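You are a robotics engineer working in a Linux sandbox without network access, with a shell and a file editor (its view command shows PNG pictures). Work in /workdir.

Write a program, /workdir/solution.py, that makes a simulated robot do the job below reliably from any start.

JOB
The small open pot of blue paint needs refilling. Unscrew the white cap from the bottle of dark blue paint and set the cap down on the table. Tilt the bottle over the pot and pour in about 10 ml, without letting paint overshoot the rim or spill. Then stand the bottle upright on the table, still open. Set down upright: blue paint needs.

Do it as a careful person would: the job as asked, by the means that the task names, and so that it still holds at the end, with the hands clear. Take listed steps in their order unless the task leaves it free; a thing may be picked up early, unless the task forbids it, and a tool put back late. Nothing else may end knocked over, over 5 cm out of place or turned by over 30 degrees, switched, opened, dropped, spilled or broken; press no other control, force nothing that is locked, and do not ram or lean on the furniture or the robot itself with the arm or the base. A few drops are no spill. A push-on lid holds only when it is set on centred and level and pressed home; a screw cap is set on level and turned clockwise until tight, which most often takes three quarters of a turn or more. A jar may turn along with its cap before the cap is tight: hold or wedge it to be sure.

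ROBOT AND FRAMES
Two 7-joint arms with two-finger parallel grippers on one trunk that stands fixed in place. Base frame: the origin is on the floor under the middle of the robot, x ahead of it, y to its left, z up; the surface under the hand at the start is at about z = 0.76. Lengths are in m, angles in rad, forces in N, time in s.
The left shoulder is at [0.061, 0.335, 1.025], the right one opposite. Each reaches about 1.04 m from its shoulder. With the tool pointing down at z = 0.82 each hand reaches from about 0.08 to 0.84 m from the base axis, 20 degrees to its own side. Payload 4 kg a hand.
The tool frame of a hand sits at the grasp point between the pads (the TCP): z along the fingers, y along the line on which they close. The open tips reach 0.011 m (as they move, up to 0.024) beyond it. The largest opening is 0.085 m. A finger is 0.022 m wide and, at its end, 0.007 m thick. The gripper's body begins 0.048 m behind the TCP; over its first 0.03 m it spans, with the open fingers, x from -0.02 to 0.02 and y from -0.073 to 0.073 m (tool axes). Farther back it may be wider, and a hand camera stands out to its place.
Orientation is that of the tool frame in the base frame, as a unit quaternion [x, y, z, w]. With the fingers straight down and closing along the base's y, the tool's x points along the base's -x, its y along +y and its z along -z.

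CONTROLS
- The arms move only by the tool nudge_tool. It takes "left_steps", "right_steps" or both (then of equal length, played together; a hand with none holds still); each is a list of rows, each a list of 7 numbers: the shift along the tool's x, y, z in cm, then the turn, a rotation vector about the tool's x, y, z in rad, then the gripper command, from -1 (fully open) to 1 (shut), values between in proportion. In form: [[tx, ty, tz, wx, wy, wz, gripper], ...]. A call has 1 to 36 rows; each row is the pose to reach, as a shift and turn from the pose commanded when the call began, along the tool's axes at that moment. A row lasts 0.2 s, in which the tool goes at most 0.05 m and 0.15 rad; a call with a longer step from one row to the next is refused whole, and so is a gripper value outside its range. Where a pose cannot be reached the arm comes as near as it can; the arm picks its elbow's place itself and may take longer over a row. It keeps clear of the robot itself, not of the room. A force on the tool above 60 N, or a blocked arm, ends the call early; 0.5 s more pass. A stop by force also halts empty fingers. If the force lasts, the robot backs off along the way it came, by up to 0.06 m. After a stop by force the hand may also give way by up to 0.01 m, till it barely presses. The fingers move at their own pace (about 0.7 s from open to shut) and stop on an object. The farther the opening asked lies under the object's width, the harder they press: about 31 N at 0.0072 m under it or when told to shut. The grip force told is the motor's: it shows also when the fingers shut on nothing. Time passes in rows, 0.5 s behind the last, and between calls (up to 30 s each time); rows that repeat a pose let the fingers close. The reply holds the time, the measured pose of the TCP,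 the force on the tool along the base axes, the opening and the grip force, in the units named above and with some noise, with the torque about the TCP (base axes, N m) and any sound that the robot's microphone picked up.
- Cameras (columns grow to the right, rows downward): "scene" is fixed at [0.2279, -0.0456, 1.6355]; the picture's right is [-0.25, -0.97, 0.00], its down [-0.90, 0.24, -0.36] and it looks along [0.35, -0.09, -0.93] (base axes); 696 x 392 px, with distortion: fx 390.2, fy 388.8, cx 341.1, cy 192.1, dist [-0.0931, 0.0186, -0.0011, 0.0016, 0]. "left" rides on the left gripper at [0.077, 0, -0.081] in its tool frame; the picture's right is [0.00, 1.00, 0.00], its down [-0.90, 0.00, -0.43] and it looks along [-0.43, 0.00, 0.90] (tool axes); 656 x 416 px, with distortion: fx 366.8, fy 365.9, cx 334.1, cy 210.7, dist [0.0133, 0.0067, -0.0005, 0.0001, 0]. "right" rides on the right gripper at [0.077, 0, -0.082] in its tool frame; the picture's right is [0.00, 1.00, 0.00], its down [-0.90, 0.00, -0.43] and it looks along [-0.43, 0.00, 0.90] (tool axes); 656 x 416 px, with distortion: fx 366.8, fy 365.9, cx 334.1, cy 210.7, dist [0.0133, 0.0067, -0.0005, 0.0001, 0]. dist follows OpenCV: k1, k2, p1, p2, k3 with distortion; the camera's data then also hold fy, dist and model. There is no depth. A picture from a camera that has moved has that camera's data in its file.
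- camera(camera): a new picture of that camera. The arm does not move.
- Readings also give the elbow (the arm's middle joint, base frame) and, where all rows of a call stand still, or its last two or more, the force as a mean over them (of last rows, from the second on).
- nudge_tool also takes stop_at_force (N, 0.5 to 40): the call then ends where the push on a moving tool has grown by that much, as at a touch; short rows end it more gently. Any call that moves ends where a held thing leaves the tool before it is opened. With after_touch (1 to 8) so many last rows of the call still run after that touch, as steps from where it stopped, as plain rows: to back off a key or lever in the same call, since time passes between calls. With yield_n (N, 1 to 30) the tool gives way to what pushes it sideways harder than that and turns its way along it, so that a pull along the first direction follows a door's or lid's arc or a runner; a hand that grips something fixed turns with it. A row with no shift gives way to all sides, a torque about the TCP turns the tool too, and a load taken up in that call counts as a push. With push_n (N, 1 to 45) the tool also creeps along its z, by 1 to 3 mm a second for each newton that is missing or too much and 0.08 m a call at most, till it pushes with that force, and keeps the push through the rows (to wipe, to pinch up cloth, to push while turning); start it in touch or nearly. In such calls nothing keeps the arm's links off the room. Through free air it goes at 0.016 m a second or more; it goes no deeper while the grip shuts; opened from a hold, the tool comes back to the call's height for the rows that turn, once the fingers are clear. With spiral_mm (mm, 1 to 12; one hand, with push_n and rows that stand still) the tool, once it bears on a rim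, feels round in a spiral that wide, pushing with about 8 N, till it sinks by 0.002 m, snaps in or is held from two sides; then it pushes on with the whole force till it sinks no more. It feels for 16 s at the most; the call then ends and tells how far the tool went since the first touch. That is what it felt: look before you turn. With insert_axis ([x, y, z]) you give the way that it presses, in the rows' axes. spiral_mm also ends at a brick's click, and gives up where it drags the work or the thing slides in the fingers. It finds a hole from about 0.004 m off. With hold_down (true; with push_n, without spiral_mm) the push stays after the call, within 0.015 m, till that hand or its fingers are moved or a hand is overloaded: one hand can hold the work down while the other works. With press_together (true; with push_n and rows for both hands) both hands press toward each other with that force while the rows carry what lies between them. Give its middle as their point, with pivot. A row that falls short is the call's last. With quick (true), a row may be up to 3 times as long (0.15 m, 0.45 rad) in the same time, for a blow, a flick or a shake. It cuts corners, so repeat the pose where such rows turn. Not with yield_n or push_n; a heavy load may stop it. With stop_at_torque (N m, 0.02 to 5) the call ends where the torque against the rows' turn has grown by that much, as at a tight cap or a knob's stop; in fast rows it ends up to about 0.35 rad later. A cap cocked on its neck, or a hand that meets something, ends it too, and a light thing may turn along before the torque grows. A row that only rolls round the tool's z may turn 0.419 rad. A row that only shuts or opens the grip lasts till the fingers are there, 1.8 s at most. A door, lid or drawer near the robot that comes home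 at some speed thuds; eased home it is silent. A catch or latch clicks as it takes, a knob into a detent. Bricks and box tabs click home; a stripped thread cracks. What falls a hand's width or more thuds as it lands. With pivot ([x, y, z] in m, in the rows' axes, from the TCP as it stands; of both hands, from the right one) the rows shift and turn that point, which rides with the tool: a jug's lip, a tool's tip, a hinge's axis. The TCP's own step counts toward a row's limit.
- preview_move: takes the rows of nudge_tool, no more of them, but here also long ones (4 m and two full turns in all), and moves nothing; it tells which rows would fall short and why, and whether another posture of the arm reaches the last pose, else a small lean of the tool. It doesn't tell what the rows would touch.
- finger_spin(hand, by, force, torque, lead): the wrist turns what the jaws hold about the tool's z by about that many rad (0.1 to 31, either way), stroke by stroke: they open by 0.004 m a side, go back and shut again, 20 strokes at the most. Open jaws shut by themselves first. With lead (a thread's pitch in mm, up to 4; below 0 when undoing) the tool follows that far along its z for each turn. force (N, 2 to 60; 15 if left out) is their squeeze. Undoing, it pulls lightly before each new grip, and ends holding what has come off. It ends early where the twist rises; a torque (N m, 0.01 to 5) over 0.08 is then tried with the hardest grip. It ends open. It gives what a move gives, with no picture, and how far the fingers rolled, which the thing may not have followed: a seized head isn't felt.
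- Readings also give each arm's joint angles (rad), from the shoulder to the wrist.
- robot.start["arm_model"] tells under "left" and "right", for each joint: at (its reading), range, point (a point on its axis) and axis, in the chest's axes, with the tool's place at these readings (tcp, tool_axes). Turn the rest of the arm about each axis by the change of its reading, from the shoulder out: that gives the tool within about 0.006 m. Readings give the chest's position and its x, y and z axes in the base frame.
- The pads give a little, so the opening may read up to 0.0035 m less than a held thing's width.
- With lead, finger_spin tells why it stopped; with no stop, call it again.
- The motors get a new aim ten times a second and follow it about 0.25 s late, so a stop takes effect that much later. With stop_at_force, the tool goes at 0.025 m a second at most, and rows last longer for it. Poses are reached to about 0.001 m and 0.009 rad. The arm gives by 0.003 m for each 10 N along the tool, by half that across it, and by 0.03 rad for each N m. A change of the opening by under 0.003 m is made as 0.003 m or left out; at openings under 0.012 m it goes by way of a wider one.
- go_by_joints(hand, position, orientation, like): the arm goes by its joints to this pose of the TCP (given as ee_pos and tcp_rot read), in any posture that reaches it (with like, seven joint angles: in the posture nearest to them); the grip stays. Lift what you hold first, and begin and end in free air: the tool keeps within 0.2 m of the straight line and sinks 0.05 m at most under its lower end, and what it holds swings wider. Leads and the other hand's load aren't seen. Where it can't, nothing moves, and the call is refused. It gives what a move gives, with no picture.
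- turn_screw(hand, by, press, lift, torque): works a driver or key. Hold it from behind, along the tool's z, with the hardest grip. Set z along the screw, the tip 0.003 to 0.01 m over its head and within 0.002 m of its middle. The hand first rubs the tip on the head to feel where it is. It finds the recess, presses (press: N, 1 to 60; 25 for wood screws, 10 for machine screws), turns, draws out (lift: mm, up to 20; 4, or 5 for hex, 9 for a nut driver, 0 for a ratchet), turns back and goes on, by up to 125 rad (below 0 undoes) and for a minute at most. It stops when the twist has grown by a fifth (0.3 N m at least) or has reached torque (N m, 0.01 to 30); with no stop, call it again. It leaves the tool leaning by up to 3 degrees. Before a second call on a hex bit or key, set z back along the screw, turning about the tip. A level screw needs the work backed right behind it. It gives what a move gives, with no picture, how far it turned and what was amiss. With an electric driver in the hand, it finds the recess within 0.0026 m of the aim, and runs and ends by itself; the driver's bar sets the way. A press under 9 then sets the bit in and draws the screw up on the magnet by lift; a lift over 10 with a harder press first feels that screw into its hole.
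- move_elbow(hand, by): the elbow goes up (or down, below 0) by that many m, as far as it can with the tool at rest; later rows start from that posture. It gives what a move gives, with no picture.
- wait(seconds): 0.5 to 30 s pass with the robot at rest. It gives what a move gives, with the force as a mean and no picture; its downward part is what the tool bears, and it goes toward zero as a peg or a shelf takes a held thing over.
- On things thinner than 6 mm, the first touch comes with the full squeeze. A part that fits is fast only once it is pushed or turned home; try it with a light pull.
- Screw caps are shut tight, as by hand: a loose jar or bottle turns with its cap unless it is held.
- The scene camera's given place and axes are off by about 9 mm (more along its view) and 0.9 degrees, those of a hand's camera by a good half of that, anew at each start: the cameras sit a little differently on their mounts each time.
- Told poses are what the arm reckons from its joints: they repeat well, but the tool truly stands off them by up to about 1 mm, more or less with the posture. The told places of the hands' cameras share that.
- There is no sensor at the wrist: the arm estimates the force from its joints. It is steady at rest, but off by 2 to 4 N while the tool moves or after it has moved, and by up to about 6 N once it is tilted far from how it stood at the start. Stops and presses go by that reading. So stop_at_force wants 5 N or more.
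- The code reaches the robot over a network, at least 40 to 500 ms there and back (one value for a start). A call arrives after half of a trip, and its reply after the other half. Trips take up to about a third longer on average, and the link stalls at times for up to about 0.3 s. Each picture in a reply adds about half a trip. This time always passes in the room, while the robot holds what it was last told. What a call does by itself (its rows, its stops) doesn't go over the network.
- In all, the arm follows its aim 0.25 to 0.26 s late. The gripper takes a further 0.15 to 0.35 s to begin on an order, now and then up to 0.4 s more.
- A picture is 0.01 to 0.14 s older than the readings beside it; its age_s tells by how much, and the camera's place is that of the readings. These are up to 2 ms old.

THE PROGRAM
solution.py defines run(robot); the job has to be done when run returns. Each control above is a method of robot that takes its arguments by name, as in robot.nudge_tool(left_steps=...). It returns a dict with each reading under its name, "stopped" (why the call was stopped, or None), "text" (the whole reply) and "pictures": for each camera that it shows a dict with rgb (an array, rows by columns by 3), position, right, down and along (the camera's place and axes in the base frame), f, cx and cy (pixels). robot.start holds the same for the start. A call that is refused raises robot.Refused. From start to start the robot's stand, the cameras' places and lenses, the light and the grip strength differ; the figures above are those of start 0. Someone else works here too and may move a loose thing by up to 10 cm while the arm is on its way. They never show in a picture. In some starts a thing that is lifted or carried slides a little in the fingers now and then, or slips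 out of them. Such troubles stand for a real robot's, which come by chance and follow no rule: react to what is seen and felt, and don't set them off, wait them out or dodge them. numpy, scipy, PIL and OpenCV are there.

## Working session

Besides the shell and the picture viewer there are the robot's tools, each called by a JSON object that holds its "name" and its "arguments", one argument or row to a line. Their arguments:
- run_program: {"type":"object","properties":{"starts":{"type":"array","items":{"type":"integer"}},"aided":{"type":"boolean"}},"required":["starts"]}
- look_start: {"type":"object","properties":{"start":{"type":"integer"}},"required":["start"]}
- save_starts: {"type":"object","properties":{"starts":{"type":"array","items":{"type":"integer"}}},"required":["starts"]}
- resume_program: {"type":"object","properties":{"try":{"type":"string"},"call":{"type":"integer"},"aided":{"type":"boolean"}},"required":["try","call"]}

Start 0 reads:
clock: 0.0
left_ee_pos: [0.449, 0.0992, 1.04]
left_tcp_rot: [0.0, 1.0, 0.0, 0.0]
left_force: [0.0, 0.0, 0.0]
left_moment: [0.0, 0.0, 0.0]
left_width: 0.0851
left_gripper_force: 0.0
left_joint angles: [0.173, 0.407, -0.543, 1.428, 0.209, 1.365, 2.419]
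left_elbow: [0.2218, 0.3081, 1.4121]
right_ee_pos: [0.4089, -0.2099, 1.089]
right_tcp_rot: [0.0, 1.0, 0.001, 0.001]
right_force: [0.0, 0.0, 0.0]
right_moment: [0.0, 0.0, 0.0]
right_width: 0.0851
right_gripper_force: 0.0
right_joint angles: [-0.386, 0.23, -0.897, 1.55, 0.18, 1.447, 2.62]
right_elbow: [0.1409, -0.3712, 1.436]
chest position: [0.0001, 0.0, 1.0249]
chest axes: [[1.0, -0.0002, 0.0], [0.0002, 1.0, 0.0], [0.0, 0.0, 1.0]]
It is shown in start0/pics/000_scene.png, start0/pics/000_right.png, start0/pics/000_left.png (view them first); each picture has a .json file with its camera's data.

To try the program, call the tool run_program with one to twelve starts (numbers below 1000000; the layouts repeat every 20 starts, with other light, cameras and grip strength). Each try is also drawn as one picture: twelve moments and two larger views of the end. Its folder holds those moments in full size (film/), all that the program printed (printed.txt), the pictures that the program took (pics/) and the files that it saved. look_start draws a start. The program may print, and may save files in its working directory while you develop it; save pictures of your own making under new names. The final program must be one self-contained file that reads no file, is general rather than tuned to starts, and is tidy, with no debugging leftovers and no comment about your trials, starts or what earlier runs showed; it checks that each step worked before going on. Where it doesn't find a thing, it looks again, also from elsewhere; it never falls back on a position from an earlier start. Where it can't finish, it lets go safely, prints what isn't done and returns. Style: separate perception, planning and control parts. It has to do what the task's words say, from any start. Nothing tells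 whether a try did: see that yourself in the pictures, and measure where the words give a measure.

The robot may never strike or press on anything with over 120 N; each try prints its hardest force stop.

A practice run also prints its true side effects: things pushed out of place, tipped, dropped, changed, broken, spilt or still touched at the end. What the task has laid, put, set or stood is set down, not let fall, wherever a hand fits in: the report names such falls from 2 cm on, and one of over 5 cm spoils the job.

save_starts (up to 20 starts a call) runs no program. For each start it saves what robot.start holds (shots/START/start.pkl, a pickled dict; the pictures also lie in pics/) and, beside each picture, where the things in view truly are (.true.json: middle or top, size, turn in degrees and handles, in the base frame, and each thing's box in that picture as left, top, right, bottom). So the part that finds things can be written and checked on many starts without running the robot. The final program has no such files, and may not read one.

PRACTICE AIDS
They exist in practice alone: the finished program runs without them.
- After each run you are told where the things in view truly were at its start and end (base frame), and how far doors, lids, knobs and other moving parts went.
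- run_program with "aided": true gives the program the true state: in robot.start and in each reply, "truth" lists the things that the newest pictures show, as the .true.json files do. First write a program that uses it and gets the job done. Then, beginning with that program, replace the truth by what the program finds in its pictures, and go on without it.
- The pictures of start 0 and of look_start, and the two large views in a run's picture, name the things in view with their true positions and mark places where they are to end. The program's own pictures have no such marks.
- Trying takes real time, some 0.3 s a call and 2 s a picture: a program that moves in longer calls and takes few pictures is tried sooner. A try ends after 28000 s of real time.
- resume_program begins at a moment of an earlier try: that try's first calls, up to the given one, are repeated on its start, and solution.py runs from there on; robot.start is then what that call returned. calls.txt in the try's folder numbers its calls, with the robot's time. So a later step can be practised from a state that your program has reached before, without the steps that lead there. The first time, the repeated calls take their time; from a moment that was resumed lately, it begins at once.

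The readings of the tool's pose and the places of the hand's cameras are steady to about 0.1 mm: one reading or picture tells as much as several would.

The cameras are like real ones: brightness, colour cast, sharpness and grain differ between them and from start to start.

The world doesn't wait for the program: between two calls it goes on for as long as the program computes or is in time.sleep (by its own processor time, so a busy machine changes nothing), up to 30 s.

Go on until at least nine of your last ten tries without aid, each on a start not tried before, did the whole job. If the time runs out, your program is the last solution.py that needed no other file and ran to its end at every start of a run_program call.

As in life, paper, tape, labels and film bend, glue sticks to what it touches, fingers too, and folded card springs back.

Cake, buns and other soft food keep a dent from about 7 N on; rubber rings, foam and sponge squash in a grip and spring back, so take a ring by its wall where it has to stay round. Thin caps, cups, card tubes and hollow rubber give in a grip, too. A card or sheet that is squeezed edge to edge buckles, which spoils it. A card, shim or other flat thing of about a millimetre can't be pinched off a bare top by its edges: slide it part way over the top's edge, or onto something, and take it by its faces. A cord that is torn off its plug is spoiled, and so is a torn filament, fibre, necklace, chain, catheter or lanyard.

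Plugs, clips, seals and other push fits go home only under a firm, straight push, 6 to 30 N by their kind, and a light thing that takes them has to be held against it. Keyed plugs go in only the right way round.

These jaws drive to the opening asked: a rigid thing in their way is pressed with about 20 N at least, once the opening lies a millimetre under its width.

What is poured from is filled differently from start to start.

```bash
cd /workdir; ls -laR . | head -60; cat start0/pics/*.json; nproc; free -g; python3 -c "import cv2, scipy, numpy; print(cv2.__version__, scipy.__version__, numpy.__version__)"
```

```text
.:
total 16
drwxr-xr-x  4 agent agent 4096 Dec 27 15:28 .
drwxr-xr-x 22 root  root  4096 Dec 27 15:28 ..
drwxr-xr-x  2 agent agent 4096 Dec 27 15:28 pics
drwxr-xr-x  3 agent agent 4096 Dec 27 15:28 start0

./pics:
total 8
drwxr-xr-x 2 agent agent 4096 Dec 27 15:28 .
drwxr-xr-x 4 agent agent 4096 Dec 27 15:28 ..

./start0:
total 12
drwxr-xr-x 3 agent agent 4096 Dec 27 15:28 .
drwxr-xr-x 4 agent agent 4096 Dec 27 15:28 ..
drwxr-xr-x 2 agent agent 4096 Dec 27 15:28 pics

./start0/pics:
total 1076
drwxr-xr-x 2 agent agent   4096 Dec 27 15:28 .
drwxr-xr-x 3 agent agent   4096 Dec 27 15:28 ..
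-rw-r--r-- 1 agent agent    274 Jan  1  1970 000_left.json
-rw-r--r-- 1 agent agent 359200 Jan  1  1970 000_left.png
-rw-r--r-- 1 agent agent    271 Jan  1  1970 000_right.json
-rw-r--r-- 1 agent agent 317787 Jan  1  1970 000_right.png
-rw-r--r-- 1 agent agent    278 Jan  1  1970 000_scene.json
-rw-r--r-- 1 agent agent 400568 Jan  1  1970 000_scene.png
{"position": [0.3714, 0.0993, 1.1209], "right": [0.0002, 1.0, -0.0014], "down": [0.9026, 0.0005, 0.4305], "along": [0.4305, -0.0013, -0.9026], "f": 366.8, "cx": 334.1, "cy": 210.7, "fy": 365.9, "dist": [0.0133, 0.0067, -0.0005, 0.0001, 0], "model": "radial", "age_s": 0.013}{"position": [0.3321, -0.2101, 1.1708], "right": [0.0002, 1.0, -0.0], "down": [0.902, -0.0002, 0.4318], "along": [0.4318, -0.0001, -0.902], "f": 366.8, "cx": 334.1, "cy": 210.7, "fy": 365.9, "dist": [0.0133, 0.0067, -0.0005, 0.0001, 0], "model": "radial", "age_s": 0.014}{"position": [0.2279, -0.0456, 1.6355], "right": [-0.2542, -0.9671, 0.0], "down": [-0.9034, 0.2375, -0.357], "along": [0.3453, -0.0908, -0.9341], "f": 390.2, "cx": 341.1, "cy": 192.1, "fy": 388.8, "dist": [-0.0931, 0.0186, -0.0011, 0.0016, 0], "model": "radial", "age_s": 0.018}2
               total        used        free      shared  buff/cache   available
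Mem:               3           0           3           0           0           3
Swap:              0           0           0
4.12.0 1.16.1 2.3.5
```

View /workdir/start0/pics/000_scene.png

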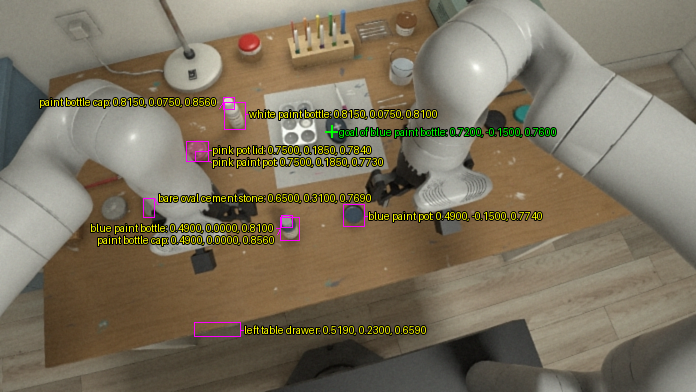

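View /workdir/start0/pics/000_right.png

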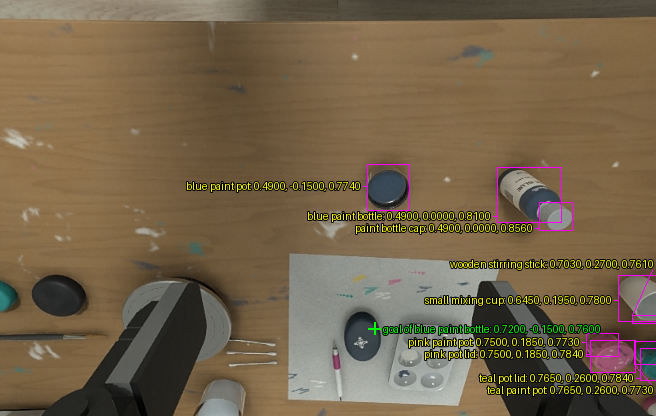

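View /workdir/start0/pics/000_left.png

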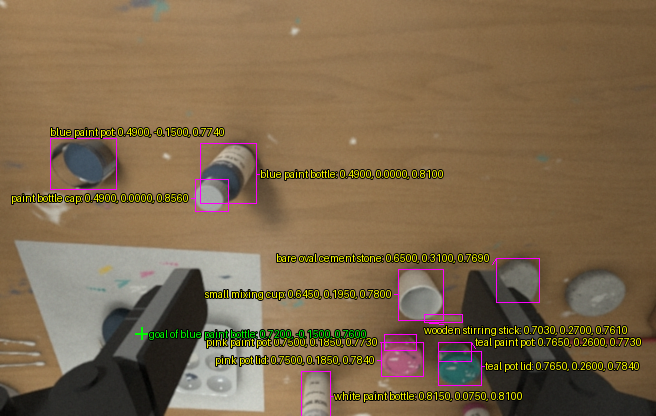

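{"name": "save_starts", "arguments": {
  "starts": [0,1,2,3,4,5,6,7,8,9,10,11,12,13,14,15,16,17,18,19]
}}

```text
shots/0: start.pkl, pics/000_scene.true.json, pics/000_right.true.json, pics/000_left.true.json
shots/1: start.pkl, pics/000_scene.true.json, pics/000_right.true.json, pics/000_left.true.json
shots/2: start.pkl, pics/000_scene.true.json, pics/000_right.true.json, pics/000_left.true.json
shots/3: start.pkl, pics/000_scene.true.json, pics/000_right.true.json, pics/000_left.true.json
shots/4: start.pkl, pics/000_scene.true.json, pics/000_right.true.json, pics/000_left.true.json
shots/5: start.pkl, pics/000_scene.true.json, pics/000_right.true.json, pics/000_left.true.json
shots/6: start.pkl, pics/000_scene.true.json, pics/000_right.true.json, pics/000_left.true.json
shots/7: start.pkl, pics/000_scene.true.json, pics/000_right.true.json, pics/000_left.true.json
shots/8: start.pkl, pics/000_scene.true.json, pics/000_right.true.json, pics/000_left.true.json
shots/9: start.pkl, pics/000_scene.true.json, pics/000_right.true.json, pics/000_left.true.json
shots/10: start.pkl, pics/000_scene.true.json, pics/000_right.true.json, pics/000_left.true.json
shots/11: start.pkl, pics/000_scene.true.json, pics/000_right.true.json, pics/000_left.true.json
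shots/12: start.pkl, pics/000_scene.true.json, pics/000_right.true.json, pics/000_left.true.json
shots/13: start.pkl, pics/000_scene.true.json, pics/000_right.true.json, pics/000_left.true.json
shots/14: start.pkl, pics/000_scene.true.json, pics/000_right.true.json, pics/000_left.true.json
shots/15: start.pkl, pics/000_scene.true.json, pics/000_right.true.json, pics/000_left.true.json
shots/16: start.pkl, pics/000_scene.true.json, pics/000_right.true.json, pics/000_left.true.json
shots/17: start.pkl, pics/000_scene.true.json, pics/000_right.true.json, pics/000_left.true.json
shots/18: start.pkl, pics/000_scene.true.json, pics/000_right.true.json, pics/000_left.true.json
shots/19: start.pkl, pics/000_scene.true.json, pics/000_right.true.json, pics/000_left.true.json
```

```bash
cd /workdir; ls shots/0 shots/0/pics; cat shots/0/pics/000_scene.true.json; echo; cat shots/0/pics/000_left.true.json; echo; python3 -c "
import pickle
s=pickle.load(open('shots/0/start.pkl','rb'))
for k,v in s.items():
    if k=='pictures':
        for c,p in v.items(): print(c,{a:(b if a!='rgb' else b.shape) for a,b in p.items()})
    else: print(k,':',v)
"
```

```text
shots/0:
pics
start.pkl

shots/0/pics:
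000_left.json
000_left.png
000_left.true.json
000_right.json
000_right.png
000_right.true.json
000_scene.json
000_scene.png
000_scene.true.json
{"time_s": 0.0, "things": [{"name": "blue paint bottle", "centre": [0.49, 0.0, 0.81], "size": [0.034, 0.034, 0.1], "yaw": -90.0, "tilt": 0, "foot_top_z": [0.76, 0.86], "box": [280, 217, 299, 240]}, {"name": "blue paint pot", "centre": [0.49, -0.15, 0.774], "size": [0.048, 0.047, 0.028], "yaw": -90.0, "tilt": 0, "foot_top_z": [0.76, 0.788], "box": [343, 204, 364, 226]}, {"name": "craft table", "top": [0.72, -0.15, 0.76], "size": [1.46, 0.76], "yaw": -90.0}, {"name": "paint bottle cap", "centre": [0.49, 0.0, 0.856], "size": [0.023, 0.023, 0.015], "yaw": -90.0, "tilt": 0, "foot_top_z": [0.848, 0.863], "box": [281, 215, 292, 227]}, {"name": "small mixing cup", "centre": [0.645, 0.195, 0.78], "size": [0.048, 0.047, 0.04], "yaw": -90.0, "tilt": 0, "foot_top_z": [0.76, 0.8]}, {"name": "bare oval cement stone", "centre": [0.65, 0.31, 0.769], "size": [0.053, 0.083, 0.018], "yaw": -102.0, "tilt": 0, "foot_top_z": [0.76, 0.778], "box": [143, 198, 154, 217]}, {"name": "pink pot lid", "centre": [0.75, 0.185, 0.784], "size": [0.054, 0.054, 0.01], "yaw": -90.0, "tilt": 0, "foot_top_z": [0.779, 0.789], "box": [186, 141, 208, 161]}, {"name": "left table drawer", "centre": [0.519, 0.23, 0.659], "handles": [[0.328, 0.23, 0.675]], "moves": "slides", "axis": [-1.0, 0.0, 0.0], "now": 0.0, "shut_open": [0.0, 0.32], "box": [194, 322, 240, 336]}, {"name": "paint bottle cap", "centre": [0.815, 0.075, 0.856], "size": [0.023, 0.023, 0.015], "yaw": -78.0, "tilt": 0, "foot_top_z": [0.848, 0.863], "box": [223, 97, 234, 109]}, {"name": "pink paint pot", "centre": [0.75, 0.185, 0.773], "size": [0.046, 0.046, 0.025], "yaw": -90.0, "tilt": 0, "foot_top_z": [0.76,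 0.785], "box": [195, 151, 208, 161]}, {"name": "wooden stirring stick", "centre": [0.703, 0.27, 0.761], "size": [0.114, 0.01, 0.002], "yaw": -94.0, "tilt": 0, "foot_top_z": [0.76, 0.762]}, {"name": "teal pot lid", "centre": [0.765, 0.26, 0.784], "size": [0.054, 0.054, 0.01], "yaw": -90.0, "tilt": 0, "foot_top_z": [0.779, 0.789]}, {"name": "white paint bottle", "centre": [0.815, 0.075, 0.81], "size": [0.034, 0.034, 0.1], "yaw": -78.0, "tilt": 0, "foot_top_z": [0.76, 0.86], "box": [224, 102, 245, 129]}, {"name": "teal paint pot", "centre": [0.765, 0.26, 0.773], "size": [0.046, 0.046, 0.025], "yaw": -90.0, "tilt": 0, "foot_top_z": [0.76, 0.785]}]}
{"time_s": 0.0, "things": [{"name": "blue paint bottle", "centre": [0.49, 0.0, 0.81], "size": [0.034, 0.034, 0.1], "yaw": -90.0, "tilt": 0, "foot_top_z": [0.76, 0.86], "box": [200, 143, 256, 203]}, {"name": "blue paint pot", "centre": [0.49, -0.15, 0.774], "size": [0.048, 0.047, 0.028], "yaw": -90.0, "tilt": 0, "foot_top_z": [0.76, 0.788], "box": [50, 138, 116, 189]}, {"name": "craft table", "top": [0.72, -0.15, 0.76], "size": [1.46, 0.76], "yaw": -90.0}, {"name": "paint bottle cap", "centre": [0.49, 0.0, 0.856], "size": [0.023, 0.023, 0.015], "yaw": -90.0, "tilt": 0, "foot_top_z": [0.848, 0.863], "box": [195, 179, 228, 211]}, {"name": "small mixing cup", "centre": [0.645, 0.195, 0.78], "size": [0.048, 0.047, 0.04], "yaw": -90.0, "tilt": 0, "foot_top_z": [0.76, 0.8], "box": [398, 269, 443, 320]}, {"name": "bare oval cement stone", "centre": [0.65, 0.31, 0.769], "size": [0.053, 0.083, 0.018], "yaw": -102.0, "tilt": 0, "foot_top_z": [0.76, 0.778], "box": [496, 258, 539, 302]}, {"name": "pink pot lid", "centre": [0.75, 0.185, 0.784], "size": [0.054, 0.054, 0.01], "yaw": -90.0, "tilt": 0, "foot_top_z": [0.779, 0.789], "box": [381, 342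, 423, 376]}, {"name": "left table drawer", "centre": [0.519, 0.23, 0.659], "handles": [[0.328, 0.23, 0.675]], "moves": "slides", "axis": [-1.0, 0.0, 0.0], "now": 0.0, "shut_open": [0.0, 0.32]}, {"name": "paint bottle cap", "centre": [0.815, 0.075, 0.856], "size": [0.023, 0.023, 0.015], "yaw": -78.0, "tilt": 0, "foot_top_z": [0.848, 0.863]}, {"name": "pink paint pot", "centre": [0.75, 0.185, 0.773], "size": [0.046, 0.046, 0.025], "yaw": -90.0, "tilt": 0, "foot_top_z": [0.76, 0.785], "box": [384, 334, 416, 350]}, {"name": "wooden stirring stick", "centre": [0.703, 0.27, 0.761], "size": [0.114, 0.01, 0.002], "yaw": -94.0, "tilt": 0, "foot_top_z": [0.76, 0.762], "box": [424, 314, 462, 322]}, {"name": "teal pot lid", "centre": [0.765, 0.26, 0.784], "size": [0.054, 0.054, 0.01], "yaw": -90.0, "tilt": 0, "foot_top_z": [0.779, 0.789], "box": [438, 351, 481, 385]}, {"name": "white paint bottle", "centre": [0.815, 0.075, 0.81], "size": [0.034, 0.034, 0.1], "yaw": -78.0, "tilt": 0, "foot_top_z": [0.76, 0.86], "box": [301, 371, 330, 423]}, {"name": "teal paint pot", "centre": [0.765, 0.26, 0.773], "size": [0.046, 0.046, 0.025], "yaw": -90.0, "tilt": 0, "foot_top_z": [0.76, 0.785], "box": [438, 342, 471, 361]}]}
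stopped : None
text : clock: 0.0
left_ee_pos: [0.449, 0.0992, 1.04]
left_tcp_rot: [0.0, 1.0, 0.0, 0.0]
left_force: [0.0, 0.0, 0.0]
left_moment: [0.0, 0.0, 0.0]
left_width: 0.0851
left_gripper_force: 0.0
left_joint angles: [0.173, 0.407, -0.543, 1.428, 0.209, 1.365, 2.419]
left_elbow: [0.2218, 0.3081, 1.4121]
right_ee_pos: [0.4089, -0.2099, 1.089]
right_tcp_rot: [0.0, 1.0, 0.001, 0.001]
right_force: [0.0, 0.0, 0.0]
right_moment: [0.0, 0.0, 0.0]
right_width: 0.0851
right_gripper_force: 0.0
right_joint angles: [-0.386, 0.23, -0.897, 1.55, 0.18, 1.447, 2.62]
right_elbow: [0.1409, -0.3712, 1.436]
chest position: [0.0001, 0.0, 1.0249]
chest axes: [[1.0, -0.0002, 0.0], [0.0002, 1.0, 0.0], [0.0, 0.0, 1.0]]
clock : 0.0
left_ee_pos : [0.449, 0.0992, 1.04]
left_tcp_rot : [0.0, 1.0, 0.0, 0.0]
left_force : [0.0, 0.0, 0.0]
left_moment : [0.0, 0.0, 0.0]
left_width : 0.0851
left_gripper_force : 0.0
left_joint angles : [0.173, 0.407, -0.543, 1.428, 0.209, 1.365, 2.419]
left_elbow : [0.2218, 0.3081, 1.4121]
right_ee_pos : [0.4089, -0.2099, 1.089]
right_tcp_rot : [0.0, 1.0, 0.001, 0.001]
right_force : [0.0, 0.0, 0.0]
right_moment : [0.0, 0.0, 0.0]
right_width : 0.0851
right_gripper_force : 0.0
right_joint angles : [-0.386, 0.23, -0.897, 1.55, 0.18, 1.447, 2.62]
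right_elbow : [0.1409, -0.3712, 1.436]
chest position : [0.0001, 0.0, 1.0249]
chest axes : [[1.0, -0.0002, 0.0], [0.0002, 1.0, 0.0], [0.0, 0.0, 1.0]]
scene {'position': array([ 0.2279, -0.0456,  1.6355]), 'right': array([-0.2542, -0.9671,  0.    ]), 'down': array([-0.9034,  0.2375, -0.357 ]), 'along': array([ 0.3453, -0.0908, -0.9341]), 'f': 390.2, 'cx': 341.1, 'cy': 192.1, 'fy': 388.8, 'dist': array([-0.0931,  0.0186, -0.0011,  0.0016,  0.    ]), 'model': 'radial', 'age_s': 0.018, 'rgb': (392, 696, 3)}
right {'position': array([ 0.3321, -0.2101,  1.1708]), 'right': array([ 2.e-04,  1.e+00, -0.e+00]), 'down': array([ 9.020e-01, -2.000e-04,  4.318e-01]), 'along': array([ 4.318e-01, -1.000e-04, -9.020e-01]), 'f': 366.8, 'cx': 334.1, 'cy': 210.7, 'fy': 365.9, 'dist': array([ 0.0133,  0.0067, -0.0005,  0.0001,  0.    ]), 'model': 'radial', 'age_s': 0.014, 'rgb': (416, 656, 3)}
left {'position': array([0.3714, 0.0993, 1.1209]), 'right': array([ 2.0e-04,  1.0e+00, -1.4e-03]), 'down': array([9.026e-01, 5.000e-04, 4.305e-01]), 'along': array([ 0.4305, -0.0013, -0.9026]), 'f': 366.8, 'cx': 334.1, 'cy': 210.7, 'fy': 365.9, 'dist': array([ 0.0133,  0.0067, -0.0005,  0.0001,  0.    ]), 'model': 'radial', 'age_s': 0.013, 'rgb': (416, 656, 3)}
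arm_model : {'left': {'at': [0.17349, 0.40701, -0.54227, 1.42803, 0.20996, 1.36415, 2.41955], 'range': [[-3.05433, 3.05433], [-2.19911, 2.19911], [-3.05433, 3.05433], [0.03491, 2.53073], [-3.05433, 3.05433], [-2.04204, 2.04204], [-3.05433, 3.05433]], 'point': [[0.06, 0.33, -0.1284], [0.0609, 0.3353, 0.0], [0.1441, 0.3272, 0.1932], [0.2222, 0.308, 0.3877], [0.3713, 0.1682, 0.3463], [0.449, 0.0995, 0.3246], [0.4488, 0.0993, 0.1571]], 'axis': [[0.0, 0.0, -1.0], [0.1726, 0.985, 0.0], [0.39, -0.0683, 0.9183], [0.6147, 0.7619, -0.2044], [0.7342, -0.6473, -0.205], [0.6613, 0.7502, -0.0004], [-0.0001, -0.0004, -1.0]], 'slides': [False, False, False, False, False, False, False], 'tcp': [0.4488, 0.0992, 0.0151], 'tool_axes': [[-1.0, 0.0004, 0.0001], [0.0004, 1.0, -0.0004], [-0.0001, -0.0004, -1.0]]}, 'right': {'at': [-0.38554, 0.22969, -0.89745, 1.54968, 0.17977, 1.44758, 2.62044], 'range': [[-3.05433, 3.05433], [-2.19911, 2.19911], [-3.05433, 3.05433], [0.03491, 2.53073], [-3.05433, 3.05433], [-2.04204, 2.04204], [-3.05433, 3.05433]], 'point': [[0.06, -0.33, -0.1284], [0.058, -0.335, 0.0], [0.1, -0.3589, 0.2049], [0.1414, -0.3714, 0.4108], [0.3178, -0.2629, 0.3867], [0.4089, -0.2104, 0.3738], [0.409, -0.2101, 0.2063]], 'axis': [[0.0, 0.0, 1.0], [0.376, 0.9266, 0.0], [-0.211, 0.0856, -0.9737], [-0.4708, 0.8641, 0.178], [-0.8609, -0.4941, 0.1214], [-0.4978, 0.8673, 0.0005], [-0.0011, -0.0012, 1.0]], 'slides': [False, False, False, False, False, False, False], 'tcp': [0.4092, -0.2099, 0.0643], 'tool_axes': [[-1.0, 0.0002, -0.0011], [0.0002, 1.0, 0.0012], [0.0011, 0.0012, -1.0]]}}
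```

```bash
cd /workdir; cat > summ.py <<'E'
import json,pickle,numpy as np,cv2
for i in range(20):
    s=pickle.load(open(f'shots/{i}/start.pkl','rb'))
    t=json.load(open(f'shots/{i}/pics/000_scene.true.json'))['things']
    print('---',i,s['left_ee_pos'],s['right_ee_pos'],s['chest position'],s['chest axes'][0], s['pictures']['scene']['position'],s['pictures']['scene']['rgb'].shape,s['pictures']['left']['rgb'].shape)
    for o in t:
        if o['name'] in('blue paint bottle','blue paint pot','craft table','white paint bottle') :
            print('   ',o['name'],o.get('centre',o.get('top')),o['size'],o['yaw'],o.get('foot_top_z'))
    print('   ',[o['name'] for o in t])
E
python3 summ.py
```

```text
--- 0 [0.449, 0.0992, 1.04] [0.4089, -0.2099, 1.089] [0.0001, 0.0, 1.0249] [1.0, -0.0002, 0.0] [ 0.2279 -0.0456  1.6355] (392, 696, 3) (416, 656, 3)
    blue paint bottle [0.49, 0.0, 0.81] [0.034, 0.034, 0.1] -90.0 [0.76, 0.86]
    blue paint pot [0.49, -0.15, 0.774] [0.048, 0.047, 0.028] -90.0 [0.76, 0.788]
    craft table [0.72, -0.15, 0.76] [1.46, 0.76] -90.0 None
    white paint bottle [0.815, 0.075, 0.81] [0.034, 0.034, 0.1] -78.0 [0.76, 0.86]
    ['blue paint bottle', 'blue paint pot', 'craft table', 'paint bottle cap', 'small mixing cup', 'bare oval cement stone', 'pink pot lid', 'left table drawer', 'paint bottle cap', 'pink paint pot', 'wooden stirring stick', 'teal pot lid', 'white paint bottle', 'teal paint pot']
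--- 1 [0.4847, 0.2462, 1.0564] [0.4212, -0.184, 1.0785] [-0.0001, -0.0001, 1.0248] [1.0, 0.0, 0.0] [0.6939 0.1316 1.6801] (392, 696, 3) (416, 656, 3)
    blue paint bottle [0.59, 0.05, 0.81] [0.034, 0.034, 0.1] -90.0 [0.76, 0.86]
    blue paint pot [0.59, -0.1, 0.774] [0.048, 0.047, 0.028] -90.0 [0.76, 0.788]
    craft table [0.82, -0.1, 0.76] [1.46, 0.76] -90.0 None
    ['blue paint bottle', 'blue paint pot', 'craft table', 'paint bottle cap', 'small mixing cup', 'bare oval cement stone', 'left table drawer', 'wooden stirring stick']
--- 2 [0.4401, 0.1306, 1.0735] [0.4755, -0.2632, 1.0281] [-0.0002, -0.0, 1.0246] [1.0, -0.0002, 0.0] [ 0.6637 -0.42    1.964 ] (392, 696, 3) (416, 656, 3)
    blue paint bottle [0.54, 0.05, 0.81] [0.034, 0.034, 0.1] -90.0 [0.76, 0.86]
    blue paint pot [0.54, -0.1, 0.774] [0.048, 0.047, 0.028] -90.0 [0.76, 0.788]
    craft table [0.77, -0.1, 0.76] [1.46, 0.76] -90.0 None
    ['blue paint bottle', 'blue paint pot', 'craft table', 'paint bottle cap', 'turntable plate', 'painting turntable', 'small mixing cup', 'cotton swab', 'slate blue oval stone', 'cotton swab', 'black round stone', 'paper towel', 'cotton swab']
--- 3 [0.4333, 0.1559, 1.0588] [0.4061, -0.2158, 1.0903] [0.0001, 0.0002, 1.0248] [1.0, -0.0002, 0.0] [ 0.7205 -0.0728  1.6491] (392, 696, 3) (416, 656, 3)
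    blue paint bottle [0.49, 0.0, 0.81] [0.034, 0.034, 0.1] -90.0 [0.76, 0.86]
    blue paint pot [0.49, -0.15, 0.774] [0.048, 0.047, 0.028] -90.0 [0.76, 0.788]
    craft table [0.72, -0.15, 0.76] [1.46, 0.76] -90.0 None
    ['blue paint bottle', 'blue paint pot', 'craft table', 'paint bottle cap', 'small mixing cup', 'bare oval cement stone', 'wooden stirring stick', 'pink pot lid', 'pink paint pot', 'paint bottle cap', 'teal pot lid', 'rough round cement cast']
--- 4 [0.4406, 0.1305, 1.0915] [0.4852, -0.244, 1.0722] [0.0, -0.0, 1.0248] [1.0, -0.0002, 0.0] [ 0.8202 -0.3808  1.9498] (392, 696, 3) (416, 656, 3)
    blue paint bottle [0.59, 0.05, 0.81] [0.034, 0.034, 0.1] -90.0 [0.76, 0.86]
    blue paint pot [0.59, -0.1, 0.774] [0.048, 0.047, 0.028] -90.0 [0.76, 0.788]
    craft table [0.82, -0.1, 0.76] [1.46, 0.76] -90.0 None
    ['blue paint bottle', 'blue paint pot', 'craft table', 'paint bottle cap', 'turntable plate', 'painting turntable']
--- 5 [0.431, 0.1601, 1.1273] [0.5028, -0.2057, 1.0546] [0.0, 0.0001, 1.0249] [1.0, 0.0, 0.0] [ 0.6651 -0.023   1.6641] (392, 696, 3) (416, 656, 3)
    blue paint bottle [0.54, 0.05, 0.81] [0.034, 0.034, 0.1] -90.0 [0.76, 0.86]
    blue paint pot [0.54, -0.1, 0.774] [0.048, 0.047, 0.028] -90.0 [0.76, 0.788]
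    craft table [0.77, -0.1, 0.76] [1.46, 0.76] -90.0 None
    ['blue paint bottle', 'blue paint pot', 'craft table', 'paint bottle cap', 'turntable plate', 'painting turntable', 'slate blue oval stone', 'cotton swab', 'paper towel', 'cotton swab', 'small mixing cup', 'cotton swab']
--- 6 [0.4488, 0.1004, 1.0523] [0.4807, -0.2533, 1.0267] [-0.0, -0.0001, 1.0248] [1.0, -0.0002, 0.0] [ 0.4003 -0.1278  1.6695] (392, 696, 3) (416, 656, 3)
    blue paint bottle [0.49, 0.0, 0.81] [0.034, 0.034, 0.1] -90.0 [0.76, 0.86]
    blue paint pot [0.49, -0.15, 0.774] [0.048, 0.047, 0.028] -90.0 [0.76, 0.788]
    craft table [0.72, -0.15, 0.76] [1.46, 0.76] -90.0 None
    ['blue paint bottle', 'blue paint pot', 'craft table', 'paint bottle cap', 'small mixing cup', 'turntable plate', 'slate blue oval stone', 'painting turntable', 'cotton swab', 'paper towel', 'cotton swab', 'bare oval cement stone', 'pink pot lid', 'cotton swab', 'paint bottle cap', 'pink and white dotting tool']
--- 7 [0.5053, 0.1986, 1.024] [0.41, -0.2101, 1.1106] [0.0, -0.0001, 1.0248] [1.0, -0.0002, 0.0] [0.6197 0.1742 1.6786] (392, 696, 3) (416, 656, 3)
    blue paint bottle [0.59, 0.05, 0.81] [0.034, 0.034, 0.1] -90.0 [0.76, 0.86]
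    blue paint pot [0.59, -0.1, 0.774] [0.048, 0.047, 0.028] -90.0 [0.76, 0.788]
    craft table [0.82, -0.1, 0.76] [1.46, 0.76] -90.0 None
    ['blue paint bottle', 'blue paint pot', 'craft table', 'paint bottle cap', 'small mixing cup', 'bare oval cement stone', 'left table drawer', 'wooden stirring stick', 'pink pot lid', 'pink paint pot', 'rough round cement cast', 'teal pot lid', 'paint bottle cap']
--- 8 [0.5077, 0.1939, 1.0195] [0.4177, -0.1943, 1.075] [0.0, 0.0001, 1.0248] [1.0, -0.0002, 0.0] [ 0.4375 -0.0141  1.6778] (392, 696, 3) (416, 656, 3)
    blue paint bottle [0.54, 0.05, 0.81] [0.034, 0.034, 0.1] -90.0 [0.76, 0.86]
    blue paint pot [0.54, -0.1, 0.774] [0.048, 0.047, 0.028] -90.0 [0.76, 0.788]
    craft table [0.77, -0.1, 0.76] [1.46, 0.76] -90.0 None
    white paint bottle [0.865, 0.125, 0.81] [0.034, 0.034, 0.1] -78.0 [0.76, 0.86]
    ['blue paint bottle', 'blue paint pot', 'craft table', 'paint bottle cap', 'small mixing cup', 'bare oval cement stone', 'pink pot lid', 'wooden stirring stick', 'pink paint pot', 'paint bottle cap', 'teal pot lid', 'teal paint pot', 'rough round cement cast', 'white paint bottle', 'yellow pot lid', 'yellow paint pot']
--- 9 [0.4364, 0.1446, 1.0999] [0.469, -0.2745, 1.0819] [-0.0001, 0.0001, 1.0249] [1.0, -0.0002, 0.0] [0.5358 0.0564 1.6658] (392, 696, 3) (416, 656, 3)
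    blue paint bottle [0.49, 0.0, 0.81] [0.034, 0.034, 0.1] -90.0 [0.76, 0.86]
    blue paint pot [0.49, -0.15, 0.774] [0.048, 0.047, 0.028] -90.0 [0.76, 0.788]
    craft table [0.72, -0.15, 0.76] [1.46, 0.76] -90.0 None
    ['blue paint bottle', 'blue paint pot', 'craft table', 'paint bottle cap', 'small mixing cup', 'turntable plate', 'slate blue oval stone', 'cotton swab', 'bare oval cement stone', 'cotton swab', 'paper towel', 'pink pot lid', 'wooden stirring stick']
--- 10 [0.4346, 0.1495, 1.0988] [0.4324, -0.1572, 1.117] [0.0001, -0.0001, 1.0248] [1.0, -0.0002, 0.0] [ 0.6885 -0.1477  1.6598] (392, 696, 3) (416, 656, 3)
    blue paint bottle [0.59, 0.05, 0.81] [0.034, 0.034, 0.1] -90.0 [0.76, 0.86]
    blue paint pot [0.59, -0.1, 0.774] [0.048, 0.047, 0.028] -90.0 [0.76, 0.788]
    craft table [0.82, -0.1, 0.76] [1.46, 0.76] -90.0 None
    ['blue paint bottle', 'blue paint pot', 'craft table', 'paint bottle cap']
--- 11 [0.514, 0.1765, 1.0196] [0.4114, -0.2056, 1.109] [-0.0, -0.0, 1.0247] [1.0, 0.0, 0.0] [ 0.6476 -0.2638  1.6245] (392, 696, 3) (416, 656, 3)
    blue paint bottle [0.54, 0.05, 0.81] [0.034, 0.034, 0.1] -90.0 [0.76, 0.86]
    blue paint pot [0.54, -0.1, 0.774] [0.048, 0.047, 0.028] -90.0 [0.76, 0.788]
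    craft table [0.77, -0.1, 0.76] [1.46, 0.76] -90.0 None
    white paint bottle [0.865, 0.125, 0.81] [0.034, 0.034, 0.1] -78.0 [0.76, 0.86]
    ['blue paint bottle', 'blue paint pot', 'craft table', 'paint bottle cap', 'small mixing cup', 'bare oval cement stone', 'pink pot lid', 'wooden stirring stick', 'pink paint pot', 'paint bottle cap', 'teal pot lid', 'teal paint pot', 'white paint bottle', 'rough round cement cast', 'yellow pot lid', 'paint palette']
--- 12 [0.4219, 0.1829, 1.1196] [0.4212, -0.183, 1.0931] [-0.0, -0.0, 1.0247] [1.0, -0.0002, 0.0] [0.7836 0.1346 1.6437] (392, 696, 3) (416, 656, 3)
    blue paint bottle [0.59, 0.05, 0.81] [0.034, 0.034, 0.1] -90.0 [0.76, 0.86]
    blue paint pot [0.59, -0.1, 0.774] [0.048, 0.047, 0.028] -90.0 [0.76, 0.788]
    craft table [0.82, -0.1, 0.76] [1.46, 0.76] -90.0 None
    ['blue paint bottle', 'blue paint pot', 'craft table', 'paint bottle cap']
--- 13 [0.4415, 0.1306, 1.0818] [0.4213, -0.1852, 1.0806] [0.0001, 0.0001, 1.0248] [1.0, 0.0, 0.0] [ 0.7146 -0.391   1.945 ] (392, 696, 3) (416, 656, 3)
    blue paint bottle [0.54, 0.05, 0.81] [0.034, 0.034, 0.1] -90.0 [0.76, 0.86]
    blue paint pot [0.54, -0.1, 0.774] [0.048, 0.047, 0.028] -90.0 [0.76, 0.788]
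    craft table [0.77, -0.1, 0.76] [1.46, 0.76] -90.0 None
    ['blue paint bottle', 'blue paint pot', 'craft table', 'paint bottle cap', 'small mixing cup']
--- 14 [0.54, 0.2811, 1.0211] [0.5128, -0.1797, 1.047] [0.0001, -0.0001, 1.0248] [1.0, -0.0002, 0.0] [0.3141 0.0533 1.6732] (392, 696, 3) (416, 656, 3)
    blue paint bottle [0.54, 0.05, 0.81] [0.034, 0.034, 0.1] -90.0 [0.76, 0.86]
    blue paint pot [0.54, -0.1, 0.774] [0.048, 0.047, 0.028] -90.0 [0.76, 0.788]
    craft table [0.77, -0.1, 0.76] [1.46, 0.76] -90.0 None
    ['blue paint bottle', 'blue paint pot', 'craft table', 'paint bottle cap', 'small mixing cup', 'bare oval cement stone', 'wooden stirring stick', 'rough round cement cast', 'pink pot lid', 'teal pot lid', 'pink paint pot', 'teal paint pot', 'yellow pot lid', 'turntable plate', 'slate blue oval stone', 'yellow paint pot']
--- 15 [0.4079, 0.2122, 1.1176] [0.4225, -0.1827, 1.1077] [-0.0001, -0.0, 1.0247] [1.0, -0.0002, 0.0] [6.9930e-01 1.6000e-03 1.6693e+00] (392, 696, 3) (416, 656, 3)
    blue paint bottle [0.54, 0.05, 0.81] [0.034, 0.034, 0.1] -90.0 [0.76, 0.86]
    blue paint pot [0.54, -0.1, 0.774] [0.048, 0.047, 0.028] -90.0 [0.76, 0.788]
    craft table [0.77, -0.1, 0.76] [1.46, 0.76] -90.0 None
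    ['blue paint bottle', 'blue paint pot', 'craft table', 'paint bottle cap', 'small mixing cup']
--- 16 [0.427, 0.1704, 1.1271] [0.5149, -0.1742, 1.0311] [0.0, 0.0001, 1.0248] [1.0, -0.0002, 0.0] [0.6129 0.0673 1.6752] (392, 696, 3) (416, 656, 3)
    blue paint bottle [0.54, 0.05, 0.81] [0.034, 0.034, 0.1] -90.0 [0.76, 0.86]
    blue paint pot [0.54, -0.1, 0.774] [0.048, 0.047, 0.028] -90.0 [0.76, 0.788]
    craft table [0.77, -0.1, 0.76] [1.46, 0.76] -90.0 None
    ['blue paint bottle', 'blue paint pot', 'craft table', 'paint bottle cap', 'slate blue oval stone', 'turntable plate', 'painting turntable', 'paper towel', 'cotton swab', 'cotton swab', 'paint palette', 'pink and white dotting tool', 'cotton swab', 'small mixing cup']
--- 17 [0.4345, 0.1505, 1.1267] [0.4818, -0.2518, 1.0417] [0.0, 0.0002, 1.0248] [1.0, -0.0002, 0.0] [ 0.6303 -0.0293  1.6692] (392, 696, 3) (416, 656, 3)
    blue paint bottle [0.54, 0.05, 0.81] [0.034, 0.034, 0.1] -90.0 [0.76, 0.86]
    blue paint pot [0.54, -0.1, 0.774] [0.048, 0.047, 0.028] -90.0 [0.76, 0.788]
    craft table [0.77, -0.1, 0.76] [1.46, 0.76] -90.0 None
    ['blue paint bottle', 'blue paint pot', 'craft table', 'paint bottle cap', 'turntable plate', 'painting turntable', 'cotton swab', 'slate blue oval stone', 'cotton swab', 'small mixing cup', 'black round stone', 'paper towel']
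--- 18 [0.4127, 0.2028, 1.124] [0.4769, -0.261, 1.0818] [0.0001, 0.0001, 1.0248] [1.0, -0.0002, 0.0] [ 0.523  -0.2838  1.658 ] (392, 696, 3) (416, 656, 3)
    blue paint bottle [0.54, 0.05, 0.81] [0.034, 0.034, 0.1] -90.0 [0.76, 0.86]
    blue paint pot [0.54, -0.1, 0.774] [0.048, 0.047, 0.028] -90.0 [0.76, 0.788]
    craft table [0.77, -0.1, 0.76] [1.46, 0.76] -90.0 None
    ['blue paint bottle', 'blue paint pot', 'craft table', 'paint bottle cap', 'turntable plate', 'painting turntable', 'cotton swab', 'small mixing cup']
--- 19 [0.4294, 0.165, 1.0773] [0.4335, -0.1519, 1.0651] [-0.0001, -0.0001, 1.0249] [1.0, 0.0, 0.0] [ 0.6473 -0.0824  1.6711] (392, 696, 3) (416, 656, 3)
    blue paint bottle [0.54, 0.05, 0.81] [0.034, 0.034, 0.1] -90.0 [0.76, 0.86]
    blue paint pot [0.54, -0.1, 0.774] [0.048, 0.047, 0.028] -90.0 [0.76, 0.788]
    craft table [0.77, -0.1, 0.76] [1.46, 0.76] -90.0 None
    ['blue paint bottle', 'blue paint pot', 'craft table', 'paint bottle cap', 'small mixing cup']
```

```bash
cd /workdir; cat > mont.py <<'E'
import pickle,numpy as np,cv2
for cam in ('scene','left','right'):
  for part in range(2):
    ims=[]
    for i in range(part*10,part*10+10):
        s=pickle.load(open(f'shots/{i}/start.pkl','rb'))
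        im=cv2.resize(s['pictures'][cam]['rgb'][:,:,::-1].copy(),(660,390))
        cv2.putText(im,str(i),(5,25),0,0.9,(0,255,255),2)
        ims.append(im)
    ims+= [np.zeros_like(ims[0])]*2
    cv2.imwrite(f'pics/m_{cam}{part}.png',np.vstack([np.hstack(ims[k*3:k*3+3]) for k in range(4)]))
E
python3 mont.py
```

```text
(no output)
```

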